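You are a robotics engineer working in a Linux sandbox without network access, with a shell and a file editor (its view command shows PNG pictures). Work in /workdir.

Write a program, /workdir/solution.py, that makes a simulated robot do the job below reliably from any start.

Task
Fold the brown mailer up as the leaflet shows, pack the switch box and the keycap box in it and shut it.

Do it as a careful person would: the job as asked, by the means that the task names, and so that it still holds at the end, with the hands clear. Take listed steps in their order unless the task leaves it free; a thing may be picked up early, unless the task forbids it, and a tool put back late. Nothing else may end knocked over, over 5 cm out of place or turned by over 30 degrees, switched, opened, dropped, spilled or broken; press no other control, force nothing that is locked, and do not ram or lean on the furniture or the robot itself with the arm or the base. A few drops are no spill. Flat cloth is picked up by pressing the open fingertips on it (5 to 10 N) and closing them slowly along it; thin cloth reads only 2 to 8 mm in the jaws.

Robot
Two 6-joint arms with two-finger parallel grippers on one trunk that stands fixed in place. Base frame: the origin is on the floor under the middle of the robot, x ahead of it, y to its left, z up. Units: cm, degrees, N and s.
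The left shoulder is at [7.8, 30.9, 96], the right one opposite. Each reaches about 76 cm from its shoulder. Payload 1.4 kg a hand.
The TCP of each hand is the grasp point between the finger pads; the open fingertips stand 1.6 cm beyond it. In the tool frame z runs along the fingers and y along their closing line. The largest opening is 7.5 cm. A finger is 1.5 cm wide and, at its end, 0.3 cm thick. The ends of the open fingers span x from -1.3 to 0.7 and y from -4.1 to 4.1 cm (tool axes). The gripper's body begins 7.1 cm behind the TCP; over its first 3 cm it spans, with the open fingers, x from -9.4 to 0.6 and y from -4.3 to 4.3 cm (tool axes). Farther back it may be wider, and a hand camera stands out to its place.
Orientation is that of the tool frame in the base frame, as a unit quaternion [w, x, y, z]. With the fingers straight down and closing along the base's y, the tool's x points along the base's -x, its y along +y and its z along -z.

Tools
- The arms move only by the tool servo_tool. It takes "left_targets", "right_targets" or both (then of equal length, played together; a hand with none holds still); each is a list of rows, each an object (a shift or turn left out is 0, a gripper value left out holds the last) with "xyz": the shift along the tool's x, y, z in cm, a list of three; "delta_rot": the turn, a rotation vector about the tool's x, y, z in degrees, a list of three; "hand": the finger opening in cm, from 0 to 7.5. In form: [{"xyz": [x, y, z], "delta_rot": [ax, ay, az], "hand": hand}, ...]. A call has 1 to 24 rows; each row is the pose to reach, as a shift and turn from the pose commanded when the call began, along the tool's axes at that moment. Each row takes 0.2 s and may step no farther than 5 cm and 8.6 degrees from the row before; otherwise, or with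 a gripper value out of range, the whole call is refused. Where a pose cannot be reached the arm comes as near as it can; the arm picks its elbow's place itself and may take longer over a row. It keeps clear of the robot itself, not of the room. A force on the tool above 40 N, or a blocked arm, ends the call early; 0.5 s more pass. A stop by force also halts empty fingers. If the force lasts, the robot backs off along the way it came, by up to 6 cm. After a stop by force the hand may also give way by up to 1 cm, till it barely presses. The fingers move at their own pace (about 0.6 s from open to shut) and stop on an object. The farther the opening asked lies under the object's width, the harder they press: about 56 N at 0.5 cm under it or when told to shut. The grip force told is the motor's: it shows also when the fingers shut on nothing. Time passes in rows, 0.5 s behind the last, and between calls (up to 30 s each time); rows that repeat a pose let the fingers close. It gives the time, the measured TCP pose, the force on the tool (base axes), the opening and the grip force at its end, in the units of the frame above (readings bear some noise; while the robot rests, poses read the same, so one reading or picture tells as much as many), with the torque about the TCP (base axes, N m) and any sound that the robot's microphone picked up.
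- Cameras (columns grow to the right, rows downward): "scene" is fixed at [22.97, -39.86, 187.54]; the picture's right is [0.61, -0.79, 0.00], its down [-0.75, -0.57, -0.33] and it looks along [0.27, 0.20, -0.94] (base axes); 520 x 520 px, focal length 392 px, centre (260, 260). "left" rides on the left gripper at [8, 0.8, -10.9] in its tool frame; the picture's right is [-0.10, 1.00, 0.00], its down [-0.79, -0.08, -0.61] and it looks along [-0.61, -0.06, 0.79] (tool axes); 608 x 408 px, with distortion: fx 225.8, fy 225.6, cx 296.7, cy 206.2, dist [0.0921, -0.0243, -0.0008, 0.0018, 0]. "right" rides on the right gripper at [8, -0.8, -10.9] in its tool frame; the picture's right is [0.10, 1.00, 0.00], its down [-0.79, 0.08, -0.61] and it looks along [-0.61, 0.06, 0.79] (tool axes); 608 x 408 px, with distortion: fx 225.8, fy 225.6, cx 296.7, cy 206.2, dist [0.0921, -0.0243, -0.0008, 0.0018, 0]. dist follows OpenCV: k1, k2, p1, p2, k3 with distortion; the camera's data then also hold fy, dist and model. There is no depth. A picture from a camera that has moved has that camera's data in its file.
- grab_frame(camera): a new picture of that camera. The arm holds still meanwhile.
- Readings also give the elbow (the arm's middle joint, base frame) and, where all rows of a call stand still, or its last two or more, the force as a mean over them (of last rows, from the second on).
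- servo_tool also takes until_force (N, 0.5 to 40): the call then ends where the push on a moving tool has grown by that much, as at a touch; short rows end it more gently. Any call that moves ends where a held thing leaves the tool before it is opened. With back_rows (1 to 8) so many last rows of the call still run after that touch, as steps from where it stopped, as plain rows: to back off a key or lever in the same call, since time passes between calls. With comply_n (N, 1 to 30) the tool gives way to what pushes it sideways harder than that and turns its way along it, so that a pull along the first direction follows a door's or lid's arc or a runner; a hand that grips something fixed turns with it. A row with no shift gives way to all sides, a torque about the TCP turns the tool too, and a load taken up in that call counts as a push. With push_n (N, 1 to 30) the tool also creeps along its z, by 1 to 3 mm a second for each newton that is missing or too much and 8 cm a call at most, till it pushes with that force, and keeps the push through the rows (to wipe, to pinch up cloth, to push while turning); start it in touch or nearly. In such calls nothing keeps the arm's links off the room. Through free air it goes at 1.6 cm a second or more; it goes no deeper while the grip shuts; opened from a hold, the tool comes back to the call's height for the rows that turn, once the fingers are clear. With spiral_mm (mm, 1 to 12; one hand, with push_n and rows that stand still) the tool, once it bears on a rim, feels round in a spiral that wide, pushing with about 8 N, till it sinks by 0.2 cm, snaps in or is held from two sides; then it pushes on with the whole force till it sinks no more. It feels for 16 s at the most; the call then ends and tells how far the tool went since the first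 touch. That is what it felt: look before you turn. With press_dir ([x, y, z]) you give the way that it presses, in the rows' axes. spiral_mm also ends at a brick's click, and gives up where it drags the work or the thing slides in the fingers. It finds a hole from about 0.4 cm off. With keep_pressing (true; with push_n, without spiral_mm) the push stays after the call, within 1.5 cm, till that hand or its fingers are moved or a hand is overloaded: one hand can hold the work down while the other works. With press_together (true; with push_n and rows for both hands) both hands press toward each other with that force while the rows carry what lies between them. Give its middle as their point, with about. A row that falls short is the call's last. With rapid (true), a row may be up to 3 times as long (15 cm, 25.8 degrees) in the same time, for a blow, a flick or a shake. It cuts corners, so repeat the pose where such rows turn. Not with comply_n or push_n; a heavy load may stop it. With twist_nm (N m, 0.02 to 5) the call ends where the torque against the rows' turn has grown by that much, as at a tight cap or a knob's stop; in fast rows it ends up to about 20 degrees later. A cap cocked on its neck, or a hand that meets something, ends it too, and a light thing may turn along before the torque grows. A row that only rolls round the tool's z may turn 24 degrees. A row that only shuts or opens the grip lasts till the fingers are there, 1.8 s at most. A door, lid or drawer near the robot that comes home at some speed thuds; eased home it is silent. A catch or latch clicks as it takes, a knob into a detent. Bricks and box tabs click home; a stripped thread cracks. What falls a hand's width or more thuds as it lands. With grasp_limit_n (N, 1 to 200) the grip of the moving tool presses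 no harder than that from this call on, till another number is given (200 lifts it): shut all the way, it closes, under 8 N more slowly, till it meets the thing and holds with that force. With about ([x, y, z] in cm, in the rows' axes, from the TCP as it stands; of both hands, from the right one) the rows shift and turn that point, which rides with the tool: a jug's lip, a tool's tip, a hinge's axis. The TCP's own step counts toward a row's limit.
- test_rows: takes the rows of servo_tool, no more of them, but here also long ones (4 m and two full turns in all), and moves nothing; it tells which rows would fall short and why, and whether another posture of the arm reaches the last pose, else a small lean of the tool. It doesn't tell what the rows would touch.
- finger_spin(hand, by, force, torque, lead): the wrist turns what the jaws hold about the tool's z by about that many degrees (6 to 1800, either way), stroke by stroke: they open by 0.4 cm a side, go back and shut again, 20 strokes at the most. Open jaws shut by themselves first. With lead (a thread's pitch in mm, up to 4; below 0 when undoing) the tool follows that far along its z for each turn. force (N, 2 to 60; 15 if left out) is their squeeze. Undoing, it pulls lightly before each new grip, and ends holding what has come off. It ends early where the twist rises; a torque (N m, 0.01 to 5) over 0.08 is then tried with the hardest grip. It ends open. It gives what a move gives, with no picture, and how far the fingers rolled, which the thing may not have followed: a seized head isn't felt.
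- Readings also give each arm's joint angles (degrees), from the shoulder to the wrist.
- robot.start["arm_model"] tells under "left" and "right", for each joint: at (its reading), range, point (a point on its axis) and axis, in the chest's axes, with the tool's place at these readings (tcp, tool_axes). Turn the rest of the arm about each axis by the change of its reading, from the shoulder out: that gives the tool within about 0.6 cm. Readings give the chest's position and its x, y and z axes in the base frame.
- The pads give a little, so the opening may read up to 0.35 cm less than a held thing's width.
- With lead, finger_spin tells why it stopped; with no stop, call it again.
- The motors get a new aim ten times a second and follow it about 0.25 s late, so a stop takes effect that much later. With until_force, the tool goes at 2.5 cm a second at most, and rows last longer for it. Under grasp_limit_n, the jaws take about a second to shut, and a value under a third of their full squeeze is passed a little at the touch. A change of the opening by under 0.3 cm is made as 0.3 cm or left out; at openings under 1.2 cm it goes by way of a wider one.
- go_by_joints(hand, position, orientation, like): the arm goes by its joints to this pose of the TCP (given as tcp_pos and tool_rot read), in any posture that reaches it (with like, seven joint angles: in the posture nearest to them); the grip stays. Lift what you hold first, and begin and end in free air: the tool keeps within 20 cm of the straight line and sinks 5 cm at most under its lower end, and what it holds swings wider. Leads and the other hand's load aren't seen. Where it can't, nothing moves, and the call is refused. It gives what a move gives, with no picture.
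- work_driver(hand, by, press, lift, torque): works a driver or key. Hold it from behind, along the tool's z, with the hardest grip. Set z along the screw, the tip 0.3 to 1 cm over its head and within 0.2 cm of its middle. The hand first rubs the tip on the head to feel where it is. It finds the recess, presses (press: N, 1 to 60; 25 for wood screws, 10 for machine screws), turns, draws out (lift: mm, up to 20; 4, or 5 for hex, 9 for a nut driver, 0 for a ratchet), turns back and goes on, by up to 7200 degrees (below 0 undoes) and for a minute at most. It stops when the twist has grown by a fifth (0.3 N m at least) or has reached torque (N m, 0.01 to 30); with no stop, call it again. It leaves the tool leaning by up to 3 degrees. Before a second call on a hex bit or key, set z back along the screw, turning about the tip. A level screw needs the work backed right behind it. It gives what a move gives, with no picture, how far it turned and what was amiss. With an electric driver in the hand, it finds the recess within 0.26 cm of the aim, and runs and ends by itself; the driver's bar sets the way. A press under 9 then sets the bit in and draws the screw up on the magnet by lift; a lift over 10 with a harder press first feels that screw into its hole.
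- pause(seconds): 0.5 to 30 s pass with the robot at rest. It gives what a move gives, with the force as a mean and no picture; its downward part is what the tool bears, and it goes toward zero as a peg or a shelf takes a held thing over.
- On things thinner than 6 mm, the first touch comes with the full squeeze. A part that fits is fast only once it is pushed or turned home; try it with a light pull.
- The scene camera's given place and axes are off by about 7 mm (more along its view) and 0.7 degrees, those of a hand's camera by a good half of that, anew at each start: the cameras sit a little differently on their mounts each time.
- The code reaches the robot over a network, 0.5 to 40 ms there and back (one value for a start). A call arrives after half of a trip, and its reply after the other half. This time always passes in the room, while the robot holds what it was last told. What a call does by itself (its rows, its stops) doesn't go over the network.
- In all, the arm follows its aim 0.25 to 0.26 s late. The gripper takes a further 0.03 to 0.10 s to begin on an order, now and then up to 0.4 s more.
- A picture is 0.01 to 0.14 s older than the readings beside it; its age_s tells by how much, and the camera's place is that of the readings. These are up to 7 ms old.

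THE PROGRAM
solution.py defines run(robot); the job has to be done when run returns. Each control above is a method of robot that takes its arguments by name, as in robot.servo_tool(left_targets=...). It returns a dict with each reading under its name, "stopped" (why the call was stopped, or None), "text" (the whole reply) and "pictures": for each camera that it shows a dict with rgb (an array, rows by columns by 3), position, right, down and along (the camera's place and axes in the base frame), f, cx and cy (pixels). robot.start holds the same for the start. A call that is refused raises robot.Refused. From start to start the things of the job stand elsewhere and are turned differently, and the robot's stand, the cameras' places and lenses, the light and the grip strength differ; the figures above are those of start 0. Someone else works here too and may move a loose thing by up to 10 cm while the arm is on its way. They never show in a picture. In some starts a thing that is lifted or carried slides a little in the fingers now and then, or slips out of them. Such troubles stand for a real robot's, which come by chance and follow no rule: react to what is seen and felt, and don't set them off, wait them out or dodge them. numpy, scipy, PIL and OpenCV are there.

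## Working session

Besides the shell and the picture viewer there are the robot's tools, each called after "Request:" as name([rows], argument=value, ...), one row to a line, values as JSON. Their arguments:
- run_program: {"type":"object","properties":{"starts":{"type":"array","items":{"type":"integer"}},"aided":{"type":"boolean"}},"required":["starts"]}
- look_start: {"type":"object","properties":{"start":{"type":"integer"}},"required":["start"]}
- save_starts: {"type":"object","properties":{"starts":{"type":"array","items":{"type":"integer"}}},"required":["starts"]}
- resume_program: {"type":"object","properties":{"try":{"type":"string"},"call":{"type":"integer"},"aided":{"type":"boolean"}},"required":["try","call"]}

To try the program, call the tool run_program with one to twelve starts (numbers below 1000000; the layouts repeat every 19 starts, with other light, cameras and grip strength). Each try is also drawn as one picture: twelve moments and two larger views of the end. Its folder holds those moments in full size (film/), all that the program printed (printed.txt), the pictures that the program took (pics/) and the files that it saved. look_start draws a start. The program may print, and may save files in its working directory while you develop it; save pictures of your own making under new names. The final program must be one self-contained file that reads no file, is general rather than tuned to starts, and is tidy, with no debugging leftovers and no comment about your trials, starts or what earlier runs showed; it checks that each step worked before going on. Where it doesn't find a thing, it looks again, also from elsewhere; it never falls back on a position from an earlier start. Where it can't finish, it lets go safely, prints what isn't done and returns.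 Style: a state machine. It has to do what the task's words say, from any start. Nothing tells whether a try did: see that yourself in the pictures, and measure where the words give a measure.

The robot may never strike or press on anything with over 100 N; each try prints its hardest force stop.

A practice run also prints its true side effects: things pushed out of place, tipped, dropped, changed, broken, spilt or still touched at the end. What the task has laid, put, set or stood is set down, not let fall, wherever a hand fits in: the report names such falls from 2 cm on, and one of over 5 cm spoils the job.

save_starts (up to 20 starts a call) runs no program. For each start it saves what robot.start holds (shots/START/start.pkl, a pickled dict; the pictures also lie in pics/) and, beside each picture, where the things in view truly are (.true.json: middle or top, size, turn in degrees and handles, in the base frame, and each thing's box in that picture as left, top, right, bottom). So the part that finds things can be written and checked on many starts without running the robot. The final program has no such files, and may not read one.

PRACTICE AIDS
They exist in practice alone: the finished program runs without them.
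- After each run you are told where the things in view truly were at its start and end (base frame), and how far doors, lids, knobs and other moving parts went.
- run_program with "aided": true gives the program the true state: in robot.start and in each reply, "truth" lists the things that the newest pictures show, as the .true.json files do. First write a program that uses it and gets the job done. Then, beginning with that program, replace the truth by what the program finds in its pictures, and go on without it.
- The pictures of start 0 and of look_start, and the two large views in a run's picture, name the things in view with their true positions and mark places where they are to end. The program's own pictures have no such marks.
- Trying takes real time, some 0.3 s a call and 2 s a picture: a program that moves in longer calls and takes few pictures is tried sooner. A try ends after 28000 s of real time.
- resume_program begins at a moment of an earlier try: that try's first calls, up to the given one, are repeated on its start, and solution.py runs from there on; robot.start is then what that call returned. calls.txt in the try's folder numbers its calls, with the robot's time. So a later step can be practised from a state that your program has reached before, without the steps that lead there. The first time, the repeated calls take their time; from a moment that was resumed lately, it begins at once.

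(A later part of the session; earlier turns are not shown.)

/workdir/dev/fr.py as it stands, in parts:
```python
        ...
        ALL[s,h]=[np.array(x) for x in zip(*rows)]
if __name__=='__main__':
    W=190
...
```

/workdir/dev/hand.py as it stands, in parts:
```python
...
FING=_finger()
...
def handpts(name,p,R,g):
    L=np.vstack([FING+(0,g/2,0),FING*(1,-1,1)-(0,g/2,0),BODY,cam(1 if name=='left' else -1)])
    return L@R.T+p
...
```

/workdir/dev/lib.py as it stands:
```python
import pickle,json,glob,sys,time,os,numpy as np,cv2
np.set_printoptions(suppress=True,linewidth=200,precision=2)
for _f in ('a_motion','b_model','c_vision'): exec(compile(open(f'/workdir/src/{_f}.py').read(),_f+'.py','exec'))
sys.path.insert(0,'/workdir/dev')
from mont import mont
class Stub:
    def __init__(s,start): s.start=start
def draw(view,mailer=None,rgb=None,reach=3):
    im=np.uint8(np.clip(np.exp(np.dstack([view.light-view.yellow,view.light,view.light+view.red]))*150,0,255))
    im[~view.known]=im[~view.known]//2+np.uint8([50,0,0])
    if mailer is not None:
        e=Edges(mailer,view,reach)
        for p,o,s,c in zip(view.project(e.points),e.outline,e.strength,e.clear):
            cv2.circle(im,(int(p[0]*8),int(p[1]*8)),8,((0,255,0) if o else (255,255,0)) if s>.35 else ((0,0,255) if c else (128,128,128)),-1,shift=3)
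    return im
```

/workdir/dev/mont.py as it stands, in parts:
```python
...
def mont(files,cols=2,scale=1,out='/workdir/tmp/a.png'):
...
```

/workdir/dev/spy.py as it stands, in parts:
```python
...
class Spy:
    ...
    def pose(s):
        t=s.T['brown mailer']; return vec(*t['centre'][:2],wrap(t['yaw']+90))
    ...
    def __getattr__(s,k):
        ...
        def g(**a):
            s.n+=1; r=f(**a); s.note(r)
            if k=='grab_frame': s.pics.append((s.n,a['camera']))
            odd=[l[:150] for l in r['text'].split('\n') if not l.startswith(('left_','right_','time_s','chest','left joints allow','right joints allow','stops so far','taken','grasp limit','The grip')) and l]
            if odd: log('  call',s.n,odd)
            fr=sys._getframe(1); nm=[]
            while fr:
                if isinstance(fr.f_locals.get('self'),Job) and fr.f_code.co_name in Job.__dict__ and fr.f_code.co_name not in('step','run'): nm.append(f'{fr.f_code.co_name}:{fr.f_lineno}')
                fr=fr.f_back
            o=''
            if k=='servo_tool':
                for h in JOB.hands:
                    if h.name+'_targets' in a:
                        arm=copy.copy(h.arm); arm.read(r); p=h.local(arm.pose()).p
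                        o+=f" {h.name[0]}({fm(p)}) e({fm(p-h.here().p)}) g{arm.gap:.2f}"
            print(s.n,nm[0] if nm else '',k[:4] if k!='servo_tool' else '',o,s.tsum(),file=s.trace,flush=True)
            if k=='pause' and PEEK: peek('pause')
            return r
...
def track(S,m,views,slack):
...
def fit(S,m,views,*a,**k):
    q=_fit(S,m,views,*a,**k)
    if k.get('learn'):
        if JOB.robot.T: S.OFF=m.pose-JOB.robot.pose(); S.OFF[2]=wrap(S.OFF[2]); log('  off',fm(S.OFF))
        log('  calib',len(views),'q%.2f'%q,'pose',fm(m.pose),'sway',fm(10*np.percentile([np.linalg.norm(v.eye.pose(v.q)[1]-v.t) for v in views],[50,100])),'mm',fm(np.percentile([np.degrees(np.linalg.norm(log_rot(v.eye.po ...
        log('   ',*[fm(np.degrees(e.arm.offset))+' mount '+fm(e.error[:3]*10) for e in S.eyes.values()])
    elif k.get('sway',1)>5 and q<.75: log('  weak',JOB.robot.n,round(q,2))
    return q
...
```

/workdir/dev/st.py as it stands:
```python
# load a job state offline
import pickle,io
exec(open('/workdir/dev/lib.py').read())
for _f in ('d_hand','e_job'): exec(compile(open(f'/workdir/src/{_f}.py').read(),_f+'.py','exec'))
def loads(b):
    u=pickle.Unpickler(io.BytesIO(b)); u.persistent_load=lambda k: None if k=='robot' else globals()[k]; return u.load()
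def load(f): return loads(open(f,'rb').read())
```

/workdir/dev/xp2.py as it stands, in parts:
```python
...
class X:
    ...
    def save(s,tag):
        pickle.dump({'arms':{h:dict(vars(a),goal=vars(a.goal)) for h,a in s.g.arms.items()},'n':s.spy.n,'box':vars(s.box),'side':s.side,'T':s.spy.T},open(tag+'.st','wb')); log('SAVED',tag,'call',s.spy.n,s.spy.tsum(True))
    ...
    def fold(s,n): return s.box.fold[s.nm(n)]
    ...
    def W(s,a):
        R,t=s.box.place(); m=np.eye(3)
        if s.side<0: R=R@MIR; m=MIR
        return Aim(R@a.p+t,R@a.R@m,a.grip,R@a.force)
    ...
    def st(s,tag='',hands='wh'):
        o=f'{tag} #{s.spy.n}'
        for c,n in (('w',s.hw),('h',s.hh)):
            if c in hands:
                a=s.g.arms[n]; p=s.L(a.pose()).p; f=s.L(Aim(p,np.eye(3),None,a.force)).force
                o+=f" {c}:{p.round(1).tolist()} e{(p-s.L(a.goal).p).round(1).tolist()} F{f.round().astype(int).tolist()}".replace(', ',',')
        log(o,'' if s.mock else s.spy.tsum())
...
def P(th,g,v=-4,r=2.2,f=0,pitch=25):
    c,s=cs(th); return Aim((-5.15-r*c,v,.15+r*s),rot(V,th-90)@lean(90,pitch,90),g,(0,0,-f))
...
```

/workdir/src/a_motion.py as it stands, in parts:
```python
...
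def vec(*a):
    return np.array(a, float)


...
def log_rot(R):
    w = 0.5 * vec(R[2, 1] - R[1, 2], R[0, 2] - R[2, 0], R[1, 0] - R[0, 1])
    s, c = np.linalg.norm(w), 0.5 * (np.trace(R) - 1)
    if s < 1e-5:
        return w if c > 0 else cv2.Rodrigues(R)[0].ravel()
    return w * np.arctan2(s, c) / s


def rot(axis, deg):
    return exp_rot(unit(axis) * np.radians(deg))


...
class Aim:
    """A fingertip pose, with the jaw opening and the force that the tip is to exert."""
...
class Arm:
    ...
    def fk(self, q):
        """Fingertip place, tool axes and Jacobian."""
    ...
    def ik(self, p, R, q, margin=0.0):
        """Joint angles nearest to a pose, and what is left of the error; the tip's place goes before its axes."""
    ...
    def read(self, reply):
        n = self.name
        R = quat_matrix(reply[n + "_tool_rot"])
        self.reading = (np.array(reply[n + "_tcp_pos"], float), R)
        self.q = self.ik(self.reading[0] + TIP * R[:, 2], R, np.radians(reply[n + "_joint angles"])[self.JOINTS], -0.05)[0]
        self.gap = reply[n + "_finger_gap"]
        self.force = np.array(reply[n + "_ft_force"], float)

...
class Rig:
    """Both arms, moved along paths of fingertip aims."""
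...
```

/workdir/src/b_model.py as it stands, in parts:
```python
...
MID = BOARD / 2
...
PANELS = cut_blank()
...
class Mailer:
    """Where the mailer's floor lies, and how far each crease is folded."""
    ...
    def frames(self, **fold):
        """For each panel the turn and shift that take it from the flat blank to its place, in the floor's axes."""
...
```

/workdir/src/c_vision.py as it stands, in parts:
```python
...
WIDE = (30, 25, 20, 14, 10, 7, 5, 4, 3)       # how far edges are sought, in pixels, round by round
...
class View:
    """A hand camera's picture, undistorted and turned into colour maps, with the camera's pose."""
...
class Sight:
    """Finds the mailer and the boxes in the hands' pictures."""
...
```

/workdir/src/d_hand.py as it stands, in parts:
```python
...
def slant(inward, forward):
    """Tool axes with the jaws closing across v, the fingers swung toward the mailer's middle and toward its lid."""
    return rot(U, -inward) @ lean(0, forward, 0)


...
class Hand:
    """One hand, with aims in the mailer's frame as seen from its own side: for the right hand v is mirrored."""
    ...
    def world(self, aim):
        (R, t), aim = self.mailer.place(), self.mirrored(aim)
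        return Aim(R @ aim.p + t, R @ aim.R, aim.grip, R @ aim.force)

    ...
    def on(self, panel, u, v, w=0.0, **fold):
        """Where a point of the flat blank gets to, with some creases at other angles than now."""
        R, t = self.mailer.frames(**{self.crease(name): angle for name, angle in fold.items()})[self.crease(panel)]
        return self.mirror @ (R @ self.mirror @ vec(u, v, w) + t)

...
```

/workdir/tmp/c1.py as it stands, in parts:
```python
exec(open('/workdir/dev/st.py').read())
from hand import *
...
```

```bash
cd /workdir && dev/lg 1; R=$(ls -d runs/* | tail -1); grep -E "right_back|roll_side|latch|fold_side" $R/trace.txt | cut -c1-150
```

```text
#### runs/068_start14
== fold_ears 0 call 149 t238 M49.5,-1.6,27 B=85 be+=-4 F=84 fe+=-3| look 153 r q0.93 d-0.1,-0.0,-0.7 be-0/-10!| look 165 l q0.93 d-0.1,0.1,-0.9| look 177 l q1.03 d-0.2,0.1,-1.0| look 187 l q0.95 d-0.2,0.2,-0.7
== fold_ears 1 call 187 t294 M47.7,0.1,0 B=70 be+=76 be-=-10 F=91 fe+=71| look 192 l q0.96 d-0.0,0.0,-0.9| look 206 r q0.28 d-0.9,0.1,2.1!| look 217 r q1.17 d-0.3,-0.3,-0.3| look 227 r q0.94 d-0.2,-0.2,0.5 w-0/42!
== fold_ears 1 call 227 t352 M47.6,0.8,2 B=76 be+=76 be-=55 F=91 fe+=70 fe-=70 w-=42| look 231 r q0.97 d0.1,-0.2,0.1| look 241 r q1.05 d-0.2,-0.1,-0.4
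== fold_side 1 call 241 t371 M47.8,1.1,4 B=67 be+=76 be-=80 F=90 fe+=70 fe-=70 w-=42| peek 247 rb M47.8,1.2,4 B=86 be+=76 be-=80 F=90 fe+=70 fe-=70 w-=42| look 250 r q0.97 d-0.1,-0.3,-0.1
FAIL 274 Setback the side wall's tab doesn't click in ['step:1518', 'fold_side:1343', 'roll_side:1309', 'latch:1326'] M47.9,0.4,3 B=82 be+=76 be-=80 F=90 fe+=70 fe-=81 w-=42|
243 right_back:1283   r(17.8,11.3,14.4) e(0.3,-0.4,1.1) g0.00 M47.8,1.2,4
244 right_back:1284   r(3.4,4.7,16.0) e(0.2,0.0,-0.2) g0.00 M47.8,1.2,4 t1 B=93 L=2
245 right_back:1285   r(10.5,11.8,16.2) e(0.1,0.1,-0.0) g0.00 M47.8,1.2,4 B=86
246 fold_side:1342 grab  M47.8,1.2,4
247 fold_side:1342 grab  M47.8,1.2,4
251 roll_side:1302   l(-6.1,6.4,3.5) e(-1.0,1.3,-1.9) g0.24 M46.6,2.5,5 t4 F=92 o+=4
252 roll_side:1302   l(-6.3,6.0,4.0) e(-1.2,0.9,-1.4) g0.24 M46.4,2.1,5 t5
253 roll_side:1302   l(-5.7,5.4,4.9) e(-0.6,0.3,-0.5) g0.24 M46.9,1.4,4 t8 B=85 F=87
254 roll_side:1302   l(-5.2,5.3,5.3) e(-0.1,0.2,-0.1) g0.24 M47.4,1.2,4 t10 F=84
255 roll_side:1303   r(-0.0,23.2,3.3) e(-0.0,-0.1,-0.0) g0.00 M47.4,1.1,4 t10
256 roll_side:1304   r(-0.1,19.2,1.2) e(-0.1,-0.0,-0.1) g0.00 M47.5,1.2,4 t10
257 roll_side:1305   l(-5.4,5.5,3.0) e(-0.3,1.0,-0.1) g0.24 M47.5,2.0,5 F=92 i-=7 o+=1 o-=4 t-=8
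258 roll_side:1305   l(-5.3,5.2,3.0) e(-0.2,0.7,-0.1) g0.24 M47.6,1.8,5 B=83
259 roll_side:1305   l(-5.3,5.1,3.1) e(-0.2,0.6,-0.1) g0.24 M47.6,1.7,5
260 roll_side:1305   l(-5.2,4.9,3.1) e(-0.1,0.4,-0.1) g0.24 M47.7,1.6,5
261 roll_side:1306   r(-0.8,8.6,10.8) e(-0.1,-0.8,0.3) g0.00 M47.9,0.7,4 F=90 i-=-1 o-=-1 t-=30
262 roll_side:1307   r(-0.7,9.5,1.2) e(0.0,1.4,-0.1) g4.01 M47.9,0.7,3
263 latch:1318   r(-0.6,8.9,1.7) e(-0.2,0.4,-0.2) g1.01 M47.9,0.6,3 fe-=85
264 latch:1320   r(-0.5,8.7,0.7) e(-0.1,0.2,0.2) g1.01 M47.9,0.6,3
265 latch:1321   r(-0.4,8.6,1.1) e(-0.0,0.1,0.1) g2.52 M47.9,0.6,3 fe-=81
266 latch:1318   r(-0.3,8.6,1.8) e(0.1,0.1,-0.1) g1.01 M47.9,0.5,3 fe-=90
267 latch:1320   r(-0.5,8.7,0.7) e(-0.1,0.2,0.2) g1.01 M47.9,0.5,3 fe-=88
268 latch:1321   r(-0.3,8.7,1.0) e(0.1,0.2,0.0) g2.52 M47.9,0.5,3 fe-=79
269 latch:1318   r(-0.4,8.8,1.9) e(0.0,0.3,-0.0) g0.84 M47.9,0.5,3 fe-=89
270 latch:1320   r(-0.6,8.8,0.6) e(-0.2,0.3,0.1) g0.84 M47.9,0.5,3 fe-=87
271 latch:1321   r(-0.4,8.6,1.0) e(0.0,0.1,0.0) g2.45 M47.9,0.5,3 fe-=81
272 latch:1318   r(-0.4,8.7,1.8) e(-0.0,0.2,-0.1) g1.06 M47.9,0.5,3 fe-=88
273 latch:1320   r(-0.6,8.7,0.7) e(-0.2,0.2,0.2) g1.06 M47.9,0.5,3
274 latch:1321   r(-0.3,8.6,1.0) e(0.1,0.1,0.0) g2.47 M47.9,0.4,3 fe-=81
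```

```bash
cd /workdir && R=runs/068_start14; grep -E "^(16[2-9]|17[0-9]|18[0-6]|19[5-9]|20[0-9]|21[0-7]) " $R/trace.txt | grep -v "go_b\|paus" | cut -c1-150; cat > dev/lk.py <<'E'
# lk RUN N... : draw the looks (prior model left, refit right)
exec(open('/workdir/dev/st.py').read())
from PIL import Image
def picture(R,n,cam):
    # n-th call -> file by order of grab calls
    calls=[l.split() for l in open(R+'/calls.txt')]
    idx=[int(c[0]) for c in calls if c[-1]=='grab_frame']
    fs=sorted(glob.glob(R+'/pics/*.png')); fs=[f for f in fs if not os.path.basename(f).startswith('000_')]
    k=len(fs)-(len(idx)-idx.index(n)); f=fs[k]; assert cam in f,(f,cam)
    return f
if __name__=='__main__':
    R=sys.argv[1]
    for n in sys.argv[2:]:
        d=load(f'{R}/look{int(n):03d}.pk'); print(d['pics'],[picture(R,*p) for p in d['pics']],d['m'].pose,d['pose'])
E
python3 dev/lk.py $R 206 165; cat $R/pics/$(ls $R/pics | grep json | tail -1) | head -c 600; ls tmp/*.py
```

```text
162 steady:1264   r(-5.0,4.4,3.2) e(0.1,-0.1,0.1) g0.24 M47.8,0.1,0
163 approach:877   l(7.4,16.2,9.3) e(-0.2,0.1,-0.2) g0.00 M47.8,0.1,0
165 look:859 grab  M47.8,0.1,0
166 push_ear:1246   l(8.3,14.2,5.6) e(0.5,0.1,0.2) g0.00 M47.8,0.1,0
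167 push_ear:1246   l(7.3,14.2,4.8) e(-0.5,0.1,-0.6) g0.00 M47.8,0.1,0
168 push_ear:1246   l(7.7,14.1,5.2) e(-0.1,0.0,-0.2) g0.00 M47.8,0.1,0
169 push_ear:1246   l(8.3,14.0,6.3) e(0.5,-0.1,0.9) g0.00 M47.8,0.1,0
170 push_ear:1247   l(7.8,11.1,2.5) e(0.0,0.0,0.1) g0.00 M47.8,0.1,0
171 push_ear:1248   l(3.2,6.3,2.6) e(-0.2,0.6,-0.5) g0.00 M47.7,0.1,0 B=70 be+=134
173 push_ear:1250   l(2.5,9.8,3.3) e(0.1,0.1,0.0) g0.00 M47.7,0.1,0 be+=80
174 push_ear:1251   l(-0.5,15.6,8.0) e(-0.1,0.3,-0.3) g0.00 M47.7,0.1,0 be+=76
175 approach:877   l(-7.1,16.4,9.6) e(-0.0,0.1,-0.2) g0.00 M47.7,0.1,0
177 look:859 grab  M47.7,0.1,0
178 push_ear:1246   l(-7.3,14.4,5.6) e(-0.1,0.1,-0.1) g0.00 M47.7,0.1,0
179 push_ear:1246   l(-7.2,14.3,5.7) e(-0.1,-0.0,-0.1) g0.00 M47.7,0.1,0
180 push_ear:1247   l(-7.2,11.3,2.7) e(0.0,-0.0,-0.1) g0.00 M47.7,0.1,0
181 push_ear:1248   l(-2.3,7.0,2.4) e(0.7,1.3,-0.3) g0.00 M47.7,0.1,0 fe+=124
183 push_ear:1250   l(-1.9,9.8,2.5) e(-0.0,0.1,-0.2) g0.00 M47.7,0.1,0 fe+=71
184 push_ear:1251   l(-6.0,12.4,8.9) e(0.1,0.0,-0.1) g0.00 M47.7,0.1,0
185 approach:877   l(-1.8,15.1,12.0) e(0.2,0.1,0.0) g5.04 M47.7,0.1,0
195 hold_front:1181   l(-5.9,4.6,7.2) e(0.1,0.1,-0.2) g4.56 M47.8,0.2,1
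196 hold_front:1181   l(-6.1,4.4,7.2) e(-0.1,-0.1,-0.2) g4.56 M47.8,0.2,1
197 hold_front:1183   l(-5.6,4.5,3.2) e(-0.1,-0.0,0.0) g0.24 M47.7,0.1,0 F=83
198 steady:1261   l(-5.0,4.5,3.3) e(0.1,0.0,0.1) g0.24 M47.9,0.0,0 F=89
199 carry:1191   l(-4.8,4.5,3.3) e(0.3,-0.0,0.1) g0.24 M47.8,0.1,0
200 carry:1191   l(-4.9,4.5,3.3) e(0.2,0.0,0.1) g0.24 M47.7,0.1,0
201 carry:1191   l(-4.9,4.5,3.2) e(0.2,-0.0,0.0) g0.24 M47.7,0.1,0
202 carry:1191   l(-4.9,4.5,3.2) e(0.2,-0.0,0.0) g0.24 M47.7,0.1,0
203 steady:1264   l(-5.0,4.5,3.1) e(0.1,0.0,-0.0) g0.24 M47.7,0.1,0
204 approach:877   r(8.3,16.0,8.5) e(-0.1,0.1,-0.3) g0.00 M47.7,0.1,0
206 look:859 grab  M47.7,0.1,0
207 push_ear:1246   r(8.8,13.8,4.7) e(0.3,-0.1,0.1) g0.00 M47.7,0.1,0
208 push_ear:1246   r(7.9,13.9,3.4) e(-0.6,0.1,-1.2) g0.00 M47.7,0.1,0
209 push_ear:1246   r(8.4,13.9,4.6) e(-0.1,0.1,-0.0) g0.00 M47.7,0.1,0
210 push_ear:1247   r(8.5,10.6,1.5) e(-0.0,-0.2,-0.1) g0.00 M47.5,0.2,1 be-=-6
211 push_ear:1248   r(5.2,7.2,3.9) e(1.0,1.5,0.6) g0.00 M47.9,1.2,5 B=76 be-=97 F=92 w-=79
213 push_ear:1250   r(3.3,9.9,3.7) e(0.2,0.1,-0.0) g0.00 M47.8,1.1,4 B=82 be-=64 w-=44
214 push_ear:1251   r(0.4,15.4,8.7) e(0.0,0.1,-0.1) g0.00 M47.7,1.0,3 be-=55
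215 approach:877   r(-7.2,16.5,9.6) e(0.0,0.1,-0.1) g0.00 M47.7,1.0,3
217 look:859 grab  M47.7,1.0,3
[(206, 'right')] ['runs/068_start14/pics/245_right.png'] [46.  0.  0.] [46.35  0.08  0.08]
[(165, 'left')] ['runs/068_start14/pics/201_left.png'] [46.  0.  0.] [46.45  0.08  0.08]
{"position": [15.17, -11.8, 224.96], "right": [-0.1094, -0.994, 0.0], "down": [-0.9679, 0.1065, -0.2276], "along": [0.2262, -0.0249, -0.9738], "f": 714.3, "cx": 260.0, "cy": 260.0, "age_s": 0.045}tmp/c1.py
tmp/col.py
tmp/e_keep.py
tmp/ed.py
tmp/f.py
tmp/geo.py
tmp/lay.py
tmp/lay2.py
tmp/rect.py
tmp/s1.py
tmp/s2.py
tmp/s3.py
tmp/s4.py
tmp/t.py
tmp/t1.py
tmp/x.py
tmp/xp.py
```

```bash
cd /workdir && cat > dev/lk.py <<'E'
# lk RUN N... : draw the looks (truth-pose model left, refit right)
exec(open('/workdir/dev/st.py').read())
from PIL import Image
import copy
def picture(R,n,cam):
    calls=[l.split() for l in open(R+'/calls.txt')]
    idx=[int(c[0]) for c in calls if c[-1]=='grab_frame']
    fs=sorted(glob.glob(R+'/pics/*.png')); fs=[f for f in fs if not os.path.basename(f).startswith('000_')]
    f=fs[len(fs)-(len(idx)-idx.index(n))]; assert cam in f,(f,cam)
    p=json.load(open(f[:-3]+'json')); p['rgb']=np.array(Image.open(f).convert('RGB')); p['position']=np.array(p['position']); return p
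def look(R,n):
    d=load(f'{R}/look{int(n):03d}.pk'); S=Sight.__new__(Sight); S.eyes=d['eyes']; arms={h:e.arm for h,e in S.eyes.items()}
    d['S']=S; d['views']=[View(S.eyes[c],picture(R,k,c),arms) for k,c in d['pics']]; return d
if __name__=='__main__':
    R=sys.argv[1]; ims=[]
    for n in sys.argv[2:]:
        d=look(R,n); m=d['m']; T=copy.deepcopy(m)
        if len(np.atleast_1d(d['pose']))==3: T.pose=d['pose']; T.fold.update(d['fold'])
        a=[draw(v,T) for v in d['views']]
        q=d['S'].track(m,d['views'],d['slack'])
        print(n,'q%.2f'%q,m.pose-T.pose,{k:(round(m.fold[k]),round(T.fold[k]),m.doubt.get(k)) for k in m.fold if abs(m.fold[k]-T.fold[k])>4})
        for x,v in zip(a,d['views']): ims+=[x,draw(v,m)]
    mont(ims,2 if len(ims)<5 else 4,1 if len(ims)<5 else .66)
E
python3 dev/lk.py runs/068_start14 206 227
```

```text
206 q0.28 [-0.93  0.14  2.09] {}
227 q0.94 [-0.17 -0.16  0.47] {'wing-': (0, 42, None)}
```

View /workdir/tmp/a.png

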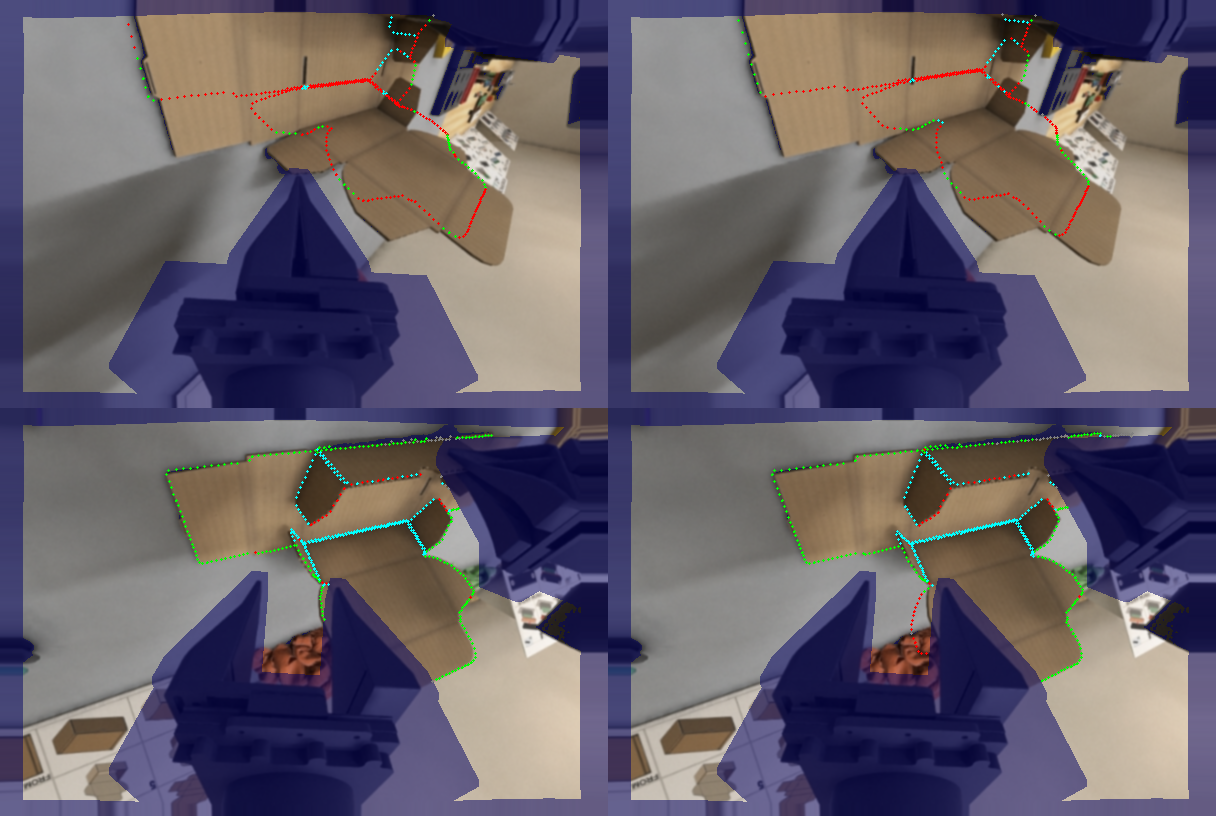

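```bash
cd /workdir && cat > tmp/t.py <<'E'
__name__='x'; exec(open('/workdir/dev/lk.py').read())
for R,n in (('runs/068_start14',206),('runs/068_start14',165),('runs/068_start14',231),('runs/068_start14',217)):
    d=look(R,n); v=d['views'][0]; a=v.eye.arm; m=d['m']; m.pose=d['pose'].copy(); m.fold.update(d['fold'])
    print(n,'arm q',np.degrees(a.q).round(1),'view q',np.degrees(v.q).round(1),'goal',np.degrees(a.q_goal).round(1), 'off',np.degrees(a.offset).round(1))
    p=picture(R,*d['pics'][0]); print('  cam',p['position'],v.t,'tip',a.pose().p,'reading',a.reading[0],'force',a.force,'age',p['age_s'])
    R0,t0=v.R.copy(),v.t.copy(); best=[]
    for dx in (-3,-1.5,0):
        v.R,v.t=R0.copy(),t0+(dx,0,0); q=d['S'].fit(m,[v],(.01,.01,.01),{},WIDE,sway=40); print('  ',dx,round(q,2),v.t-t0,np.degrees(log_rot(v.R@R0.T)))
E
python3 tmp/t.py; sed -n 204,208p runs/068_start14/calls.txt; sed -n 50,60p runs/068_start14/calls.txt
```

```text
206 arm q [ 0.9 72.4 33.  67.9 41.6  0.1] view q [ 0.9 72.3 33.3 67.9 41.7  0.1] goal [ 0.9 74.2 31.7 69.2 41.5  0.2] off [-0.2 -0.1  0.6  3.5  0.9  0.9]
  cam [ 47.32 -25.68  90.16] [ 46.22 -26.12  91.17] tip [ 54.73 -16.07  83.36] reading [ 55.97 -16.83  84.39] force [-7.9  0.5  0.8] age 0.028
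   -3 0.95 [-1.46  0.19 -1.18] [-0.46  7.1  -0.31]
   -1.5 0.96 [-1.47  0.2  -1.18] [-0.46  7.08 -0.31]
   0 0.91 [-1.19  0.12 -1.12] [-0.48  7.36  0.08]
165 arm q [-0.  69.4 39.1 68.  42.   3.4] view q [ 0.  69.3 39.1 68.  42.1  3.4] goal [ 0.  69.3 39.4 68.  42.   3.4] off [ 0.5  0.2  0.5  2.3  0.4 -2.7]
  cam [46.09 25.85 91.3 ] [45.65 25.75 91.18] tip [53.54 16.28 83.31] reading [54.6  17.49 84.64] force [-2.6  0.1  0.3] age 0.018
   -3 0.92 [-0.74 -0.17 -0.16] [-0.11 -1.36  0.86]
   -1.5 0.92 [-0.69 -0.24 -0.19] [-0.14 -1.3   0.81]
   0 0.92 [-0.69 -0.24 -0.19] [-0.14 -1.3   0.81]
231 arm q [ 0.9 58.4 59.6 53.8 41.6  1.2] view q [ 1.  58.1 60.1 53.3 41.6  1.3] goal [ 0.9 58.2 60.  53.6 41.5  1.2] off [-0.2 -0.1  0.6  3.5  0.9  0.9]
  cam [ 44.2  -25.5   90.39] [ 43.02 -25.93  91.36] tip [ 51.73 -16.02  83.71] reading [ 53.   -16.79  84.78] force [ 4.6  0.6 -0.4] age 0.031
   -3 0.95 [-0.24  0.11 -0.49] [ 0.56 -0.57 -0.02]
   -1.5 0.95 [-0.24  0.11 -0.49] [ 0.56 -0.57 -0.02]
   0 0.95 [-0.24  0.11 -0.49] [ 0.56 -0.58 -0.02]
217 arm q [ 23.9   3.  143.3 -12.2  97.7  23.7] view q [ 23.9   3.1 143.2 -12.1  97.8  23.5] goal [ 23.9   2.9 143.2 -12.2  97.8  23.6] off [-0.2 -0.1  0.6  3.5  0.9  0.9]
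  cam [ 26.2  -17.34  87.49] [ 24.52 -17.93  87.48] tip [ 39.15 -16.42  83.51] reading [ 39.55 -15.7   85.62] force [-1.   0.4  0.1] age 0.04
   -3 1.0 [0.5  0.12 0.81] [0.01 1.79 0.37]
   -1.5 1.0 [0.5  0.12 0.82] [0.01 1.8  0.37]
   0 1.01 [0.51 0.12 0.82] [0.   1.82 0.38]
204 317.7 s servo_tool
205 318.4 s go_by_joints
206 318.4 s grab_frame
207 319.5 s servo_tool
208 320.2 s servo_tool
50 64.5 s go_by_joints
51 64.5 s grab_frame
52 64.5 s grab_frame
53 65.8 s servo_tool
54 67.0 s servo_tool
55 71.1 s servo_tool
56 72.9 s servo_tool
57 72.9 s grab_frame
58 72.9 s grab_frame
59 74.7 s servo_tool
60 75.5 s go_by_joints
```

```bash
cd /workdir && cat > tmp/t.py <<'E'
__name__='x'; exec(open('/workdir/dev/lk.py').read())
rows=[]
for R in sorted(glob.glob('runs/06[2578]_*')):
    for f in sorted(glob.glob(R+'/look*.pk')):
        n=int(f[-6:-3])
        try: d=look(R,n)
        except Exception as e: continue
        for v in d['views']:
            a=v.eye.arm; m=copy.deepcopy(d['m']); m.pose=d['pose'].copy(); m.fold.update(d['fold'])
            R0,t0=v.R.copy(),v.t.copy(); q=d['S'].fit(m,[v],(.01,.01,.01),{},WIDE,sway=15)
            if q<.8: continue
            p,Rt,J=a.fk(v.q+a.offset); Jc=v.eye.pose(v.q)[2][:,:6]
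            tw=np.r_[v.t-t0,log_rot(v.R@R0.T)]; W=vec(1,1,1,15,15,15)[:,None]
            dq=np.linalg.solve((W*Jc[:,3:]).T@(W*Jc[:,3:]),(W*Jc[:,3:]).T@(W[:,0]*tw))
            com=Rt@vec(-3.5,0,-11); lev=[J[2,k]+np.cross(J[3:,k],com)[2] for k in (3,4,5)]
            tip=tw[:3]+np.cross(tw[3:],p-t0)
            rows.append((int(R.split('start')[1]),a.name=='left',n,*np.degrees(v.q[2:5]),*lev,*np.degrees(dq),*tip))
rows=np.array(rows); np.save('tmp/rows.npy',rows)
np.set_printoptions(precision=1)
big=rows[np.abs(rows[:,9:12]).max(1)>1.3]; print(len(rows)); print(big[np.argsort(big[:,6])]); print('near zero'); z=rows[(np.abs(rows[:,6])<3.5)]; print(z[np.argsort(z[:,6])][:,[0,1,2,3,6,9]].T)
E
python3 tmp/t.py
```

```text
97
[[ 15.    0.  204.  144.3 -10.9  95.3  -9.1   0.5   0.2  -0.6  -1.1  -1.9   0.3  -0.3   0.2]
 [ 14.    0.  206.   33.3  67.9  41.7   0.4  -5.2   0.7   3.9   1.5  -0.7  -2.2   0.1  -2.3]
 [ 14.    0.  153.   74.2  64.9  47.4   0.9  -4.   -0.1  -0.2  -0.4  -1.8   0.3   0.2  -0.4]
 [ 14.    0.  151.   65.7  71.6  61.4   1.   -2.5  -0.1  -0.4  -0.5  -1.4   0.4   0.1  -0.3]]
near zero
[[ 14.    5.    6.    1.    9.   14.   15.   15.    9.   14.   14.   14.   14.   14.   14.   14.   14.   10.   15.    9.   14.   15.   14.   15.   15.    9.   14.   15.   14.    9.   14.   15.
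    5.   10.   14.    6.   14.    5.   14.   10.   15.   14.    1.    6.    6.   14.   14.   10.   10.   15.    1.   14.   14.   15.   14. ]
 [  1.    1.    1.    0.    0.    0.    0.    1.    1.    1.    1.    1.    1.    1.    1.    1.    1.    0.    1.    0.    0.    1.    1.    1.    1.    1.    1.    1.    1.    0.    0.    0.
    0.    1.    0.    0.    0.    0.    0.    1.    0.    1.    1.    0.    0.    0.    1.    1.    1.    1.    1.    0.    0.    0.    0. ]
 [192.   64.   79.   65.   76.   58.   84.  141.   74.  131.  123.  120.  112.  132.  120.  112.  123.   85.  133.   65.   52.   78.   58.   84.   92.   60.   66.   53.   52.   74.  231.  158.
   54.   85.  206.   71.  212.   64.  190.   69.  239.  165.   65.   79.   66.  153.  159.   79.   74.  165.   56.  151.  235.  192.  250. ]
 [103.   56.2  57.7  62.2  77.8  65.1  64.1 110.6  57.4 108.4  93.9 108.8  94.4 107.9 108.3  94.3  94.   61.4  95.5  75.6  79.5  90.7  94.9  96.5  96.2  75.4  94.4 107.8 125.2  86.9  60.1  79.6
   80.9  87.8  33.3  87.9  46.3  91.3  42.   92.   25.6  39.1  90.3  91.2  93.4  74.2  42.2  91.6  92.4  41.5 124.9  65.7  82.7  38.   69.2]
 [ -3.5  -3.3  -3.2  -3.1  -2.5  -2.4  -2.4  -2.3  -2.3  -2.1  -2.1  -2.1  -2.1  -2.   -2.   -2.   -2.   -1.9  -1.9  -1.3  -1.3  -1.3  -1.1  -1.1  -1.   -0.9  -0.8  -0.6  -0.4  -0.1  -0.1   0.1
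    0.2   0.3   0.4   0.5   0.5   0.7   0.7   0.8   0.8   0.8   0.8   0.8   0.9   0.9   0.9   0.9   0.9   0.9   0.9   1.    1.    1.1   1.7]
 [ -0.3   0.5   0.    0.6   0.   -0.    0.4   0.2   0.5   0.1   0.1  -0.1   0.1   0.    0.    0.1   0.1  -0.    0.2   0.1   0.5  -0.1  -0.1  -0.3  -0.3  -0.5  -0.2  -0.1  -0.2  -0.2  -0.3  -0.5
   -0.5  -0.1   3.9  -0.3  -0.4  -0.7   1.1  -0.2   0.1   0.3  -0.4  -0.2  -0.5  -0.2   0.   -0.4  -0.5  -0.5  -0.3  -0.4  -1.   -0.6  -0.8]]
```

```bash
cd /workdir && cat > tmp/c2.py <<'E'
exec(open('/workdir/dev/st.py').read())
from hand import *
st=pickle.load(open('shots/0/start.pkl','rb')); rig=Rig(Stub(st))
def pts(m,names):
    out=[]
    for n,(R,t) in m.frames().items():
        if n not in names: continue
        o=np.array(PANELS[n][3],'f4'); g=np.stack(np.meshgrid(*[np.linspace(a,b,int((b-a)/.3)+2) for a,b in zip(o.min(0),o.max(0))]),-1).reshape(-1,2)
        g=g[[cv2.pointPolygonTest(o,(float(a),float(b)),True)>-.05 for a,b in g]]; out.append(np.c_[g,np.full(len(g),.15)]@R.T+t)
    return np.vstack(out)
def elbow(h,aim):
    w=h.world(aim); q,e=h.arm.ik(w.p,w.R,h.arm.q); return np.degrees(q[2]) if e<.2 else 0
if __name__=='__main__':
  m=Mailer(44,0,12); h=Hand('left',rig,m); m.fold['front']=90
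  T={}
  for B in (68,77,86):
    m.fold['back']=B; T[B]=cKDTree(pts(m,['wing+','lid','back','front','front_ear+']))
  for ht,rad in ((2.6,3.4),(1.9,3.8)):
    print('height',ht,'radius',rad)
    for a in range(-30,151,20):
        res=[]
        for i in range(0,61,6):
            for f in range(-6,61,6):
                c=9; el=99
                for B in (68,86):
                    m.fold['back']=B; aim=Aim(h.on('back_ear',5.15+ht,8.5+rad,-.5,back_ear=a),slant(i,f)); P=handpts('left',aim.p,aim.R,0)
                    c=min(c,T[B].query(P,distance_upper_bound=5)[0].min(),P[2*len(FING):,2].min()); el=min(el,elbow(h,aim))
                res.append((min(c,2.5)+min(el-55,0)*.15,i,f,round(c,1),round(el)))
        res.sort(reverse=True); cur=[r for r in res if r[1]==48 and r[2] in(0,6,12,24,42)]
        print(a,[tuple(map(float,r[1:])) for r in res[:6]])
E
python3 tmp/c2.py | sed 's/\.0\b//g'
```

```text
height 2.6 radius 3.4
-30 [(54, 0, 2.2, 90), (54, 6, 2.2, 99), (54, 24, 2.1, 99), (54, -6, 2.1, 78), (54, 12, 2.1, 99), (54, 18, 2.1, 99)]
-10 [(54, 24, 2.5, 99), (54, 18, 2.7, 99), (54, 12, 2.9, 99), (54, 6, 2.8, 99), (54, 0, 2.9, 93), (54, -6, 2.5, 82)]
10 [(60, 6, 2.5, 99), (60, 0, 2.6, 99), (54, 30, 2.7, 99), (54, 24, 3, 99), (54, 18, 3.2, 99), (54, 12, 3.2, 99)]
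30 [(60, 18, 2.6, 99), (60, 12, 2.7, 99), (60, 6, 2.8, 99), (60, 0, 2.8, 99), (54, 36, 2.7, 99), (54, 30, 3, 99)]
50 [(60, 18, 2.6, 99), (60, 12, 2.8, 99), (60, 6, 2.9, 99), (60, 0, 2.9, 99), (54, 36, 2.8, 99), (54, 30, 3.1, 99)]
70 [(60, 18, 2.7, 99), (60, 12, 2.8, 99), (60, 6, 2.6, 99), (54, 36, 2.8, 99), (54, 30, 3.1, 99), (54, 24, 3.1, 99)]
90 [(60, 24, 2.5, 99), (60, 18, 2.5, 99), (54, 36, 2.8, 99), (54, 30, 2.7, 99), (48, 36, 2.7, 99), (36, 42, 2.4, 99)]
110 [(60, 30, 2.3, 99), (54, 36, 2.2, 99), (0, 42, 2.1, 99), (6, 42, 2.1, 99), (60, 36, 2.1, 99), (12, 42, 2, 99)]
130 [(0, 48, 2.2, 99), (6, 48, 2, 99), (60, 36, 1.9, 99), (12, 48, 1.7, 99), (0, 42, 1.7, 99), (6, 42, 1.7, 99)]
150 [(0, 48, 2, 99), (6, 48, 2, 99), (12, 48, 2, 99), (0, 54, 1.8, 99), (18, 48, 1.7, 99), (6, 54, 1.5, 99)]
height 1.9 radius 3.8
-30 [(54, 0, 2, 90), (54, 6, 1.9, 99), (54, 12, 1.8, 99), (48, 0, 1.7, 88), (48, 30, 1.7, 99), (48, -6, 1.7, 77)]
-10 [(48, 24, 2.6, 99), (48, 30, 2.4, 99), (48, 18, 2.4, 99), (54, 0, 2.4, 94), (48, 0, 2.3, 93), (48, 12, 2.3, 99)]
10 [(54, 18, 2.6, 99), (54, 12, 2.7, 99), (54, 6, 2.8, 99), (54, 0, 2.9, 98), (48, 36, 2.6, 99), (48, 30, 2.9, 99)]
30 [(54, 24, 2.6, 99), (54, 18, 2.8, 99), (54, 12, 2.9, 99), (54, 6, 3.1, 99), (54, 0, 3.1, 99), (54, -6, 2.5, 92)]
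50 [(54, 24, 2.7, 99), (54, 18, 2.9, 99), (54, 12, 3, 99), (54, 6, 2.9, 99), (54, 0, 2.6, 99), (48, 36, 2.9, 99)]
70 [(54, 24, 2.7, 99), (54, 18, 2.8, 99), (48, 36, 3, 99), (48, 30, 3.1, 99), (42, 36, 2.9, 99), (36, 42, 2.5, 99)]
90 [(54, 30, 2.5, 99), (54, 24, 2.4, 99), (48, 36, 2.3, 99), (42, 36, 2.3, 99), (54, 36, 2.2, 99), (60, 12, 2.1, 99)]
110 [(0, 42, 1.9, 99), (60, 24, 1.9, 99), (54, 30, 1.9, 99), (6, 42, 1.8, 99), (48, 36, 1.7, 99), (12, 42, 1.6, 99)]
130 [(0, 42, 2, 99), (6, 42, 2, 99), (12, 42, 1.8, 99), (18, 42, 1.6, 99), (0, 48, 1.5, 99), (60, 30, 1.5, 99)]
150 [(0, 48, 2, 99), (6, 48, 1.7, 99), (12, 48, 1.3, 99), (0, 42, 1.1, 99), (0, 54, 1.1, 99), (6, 42, 1.1, 99)]
```

```bash
cd /workdir && cat > tmp/c3.py <<'E'
__name__='x'; exec(open('/workdir/tmp/c2.py').read())
m=Mailer(47.5,-3,0); h=Hand('left',rig,m); m.fold['front']=90
def elbow(h,aim):
    w=h.world(aim); q,e=h.arm.ik(w.p,w.R,h.arm.q); return round(np.degrees(q[2])) if e<.2 else 0
T={}
for B in (68,86):
    m.fold['back']=B; T[B]=cKDTree(pts(m,['wing+','lid','back','front','front_ear+','flap']))
A=(-30,10,50,70,90,110,130,150); I=(54,54,54,52,44,28,14,8); F=(16,18,26,32,37,42,47,50)
for B in (68,86):
  m.fold['back']=B; o=[]
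  for a,sh in [(-30,(0,5,7)),(-30,(0,3,3))]+[(a,(0,0,0)) for a in range(-30,161,20)]:
    aim=Aim(h.on('back_ear',7.75,11.9,-.5,back_ear=a)+sh,slant(np.interp(a,A,I),np.interp(a,A,F))); P=handpts('left',aim.p,aim.R,0)
    o.append((a,round(float(min(T[B].query(P,distance_upper_bound=5)[0].min(),P[2*len(FING):,2].min())),1),elbow(h,aim)))
  print(B,o)
# lid push
for r,i,f,deep in ((18.8,48,18,4),(18.8,60,25,3),(18.8,66,18,2.5),(17.5,66,20,2.5)):
  o=[]
  for ang,out in ((58,7),(58,0),(70,0),(85,0),(102,0)):
    R=slant(i,f); aim=Aim(vec(5.15,7.3+out,MID)+rot(V,-ang)@vec(r,0,-MID)+deep*R[:,2]-.65*R[:,0],R); m.fold['back']=max(ang,68)
    P=handpts('left',aim.p,aim.R,0); o.append((elbow(h,aim),round(float(gap(P,pts(m,['wing+']))),1),round(float(gap(P[2*len(FING):],pts(m,['flap','lid']))),1)))
  print(r,i,f,o)
E
python3 tmp/c3.py
```

```text
68 [(-30, 3.6, 78), (-30, 4.0, 80), (-30, 2.4, 79), (-10, 2.8, 85), (10, 3.2, 91), (30, 3.3, 100), (50, 3.3, 108), (70, 3.3, 116), (90, 3.2, 119), (110, 3.1, 117), (130, 2.8, 112), (150, 2.1, 108)]
86 [(-30, 3.5, 80), (-30, 3.9, 82), (-30, 2.1, 82), (-10, 2.9, 88), (10, 3.2, 94), (30, 3.3, 103), (50, 3.2, 111), (70, 3.1, 119), (90, 2.5, 122), (110, 2.0, 120), (130, 1.8, 114), (150, 2.0, 110)]
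18.8 48 18 [(0, 6.1, 8.0), (0, 4.6, 2.6), (38, 2.9, 3.6), (67, 2.7, 3.4), (89, 2.4, 3.4)]
18.8 60 25 [(55, 6.3, 9.7), (51, 3.7, 3.6), (69, 3.1, 4.9), (88, 3.0, 4.8), (106, 2.9, 4.6)]
18.8 66 18 [(41, 6.2, 11.0), (39, 4.1, 4.6), (62, 3.2, 5.5), (83, 3.1, 5.4), (102, 3.0, 5.3)]
17.5 66 20 [(54, 5.2, 10.5), (52, 3.0, 4.0), (69, 1.9, 5.1), (87, 1.8, 4.9), (104, 1.8, 4.7)]
```

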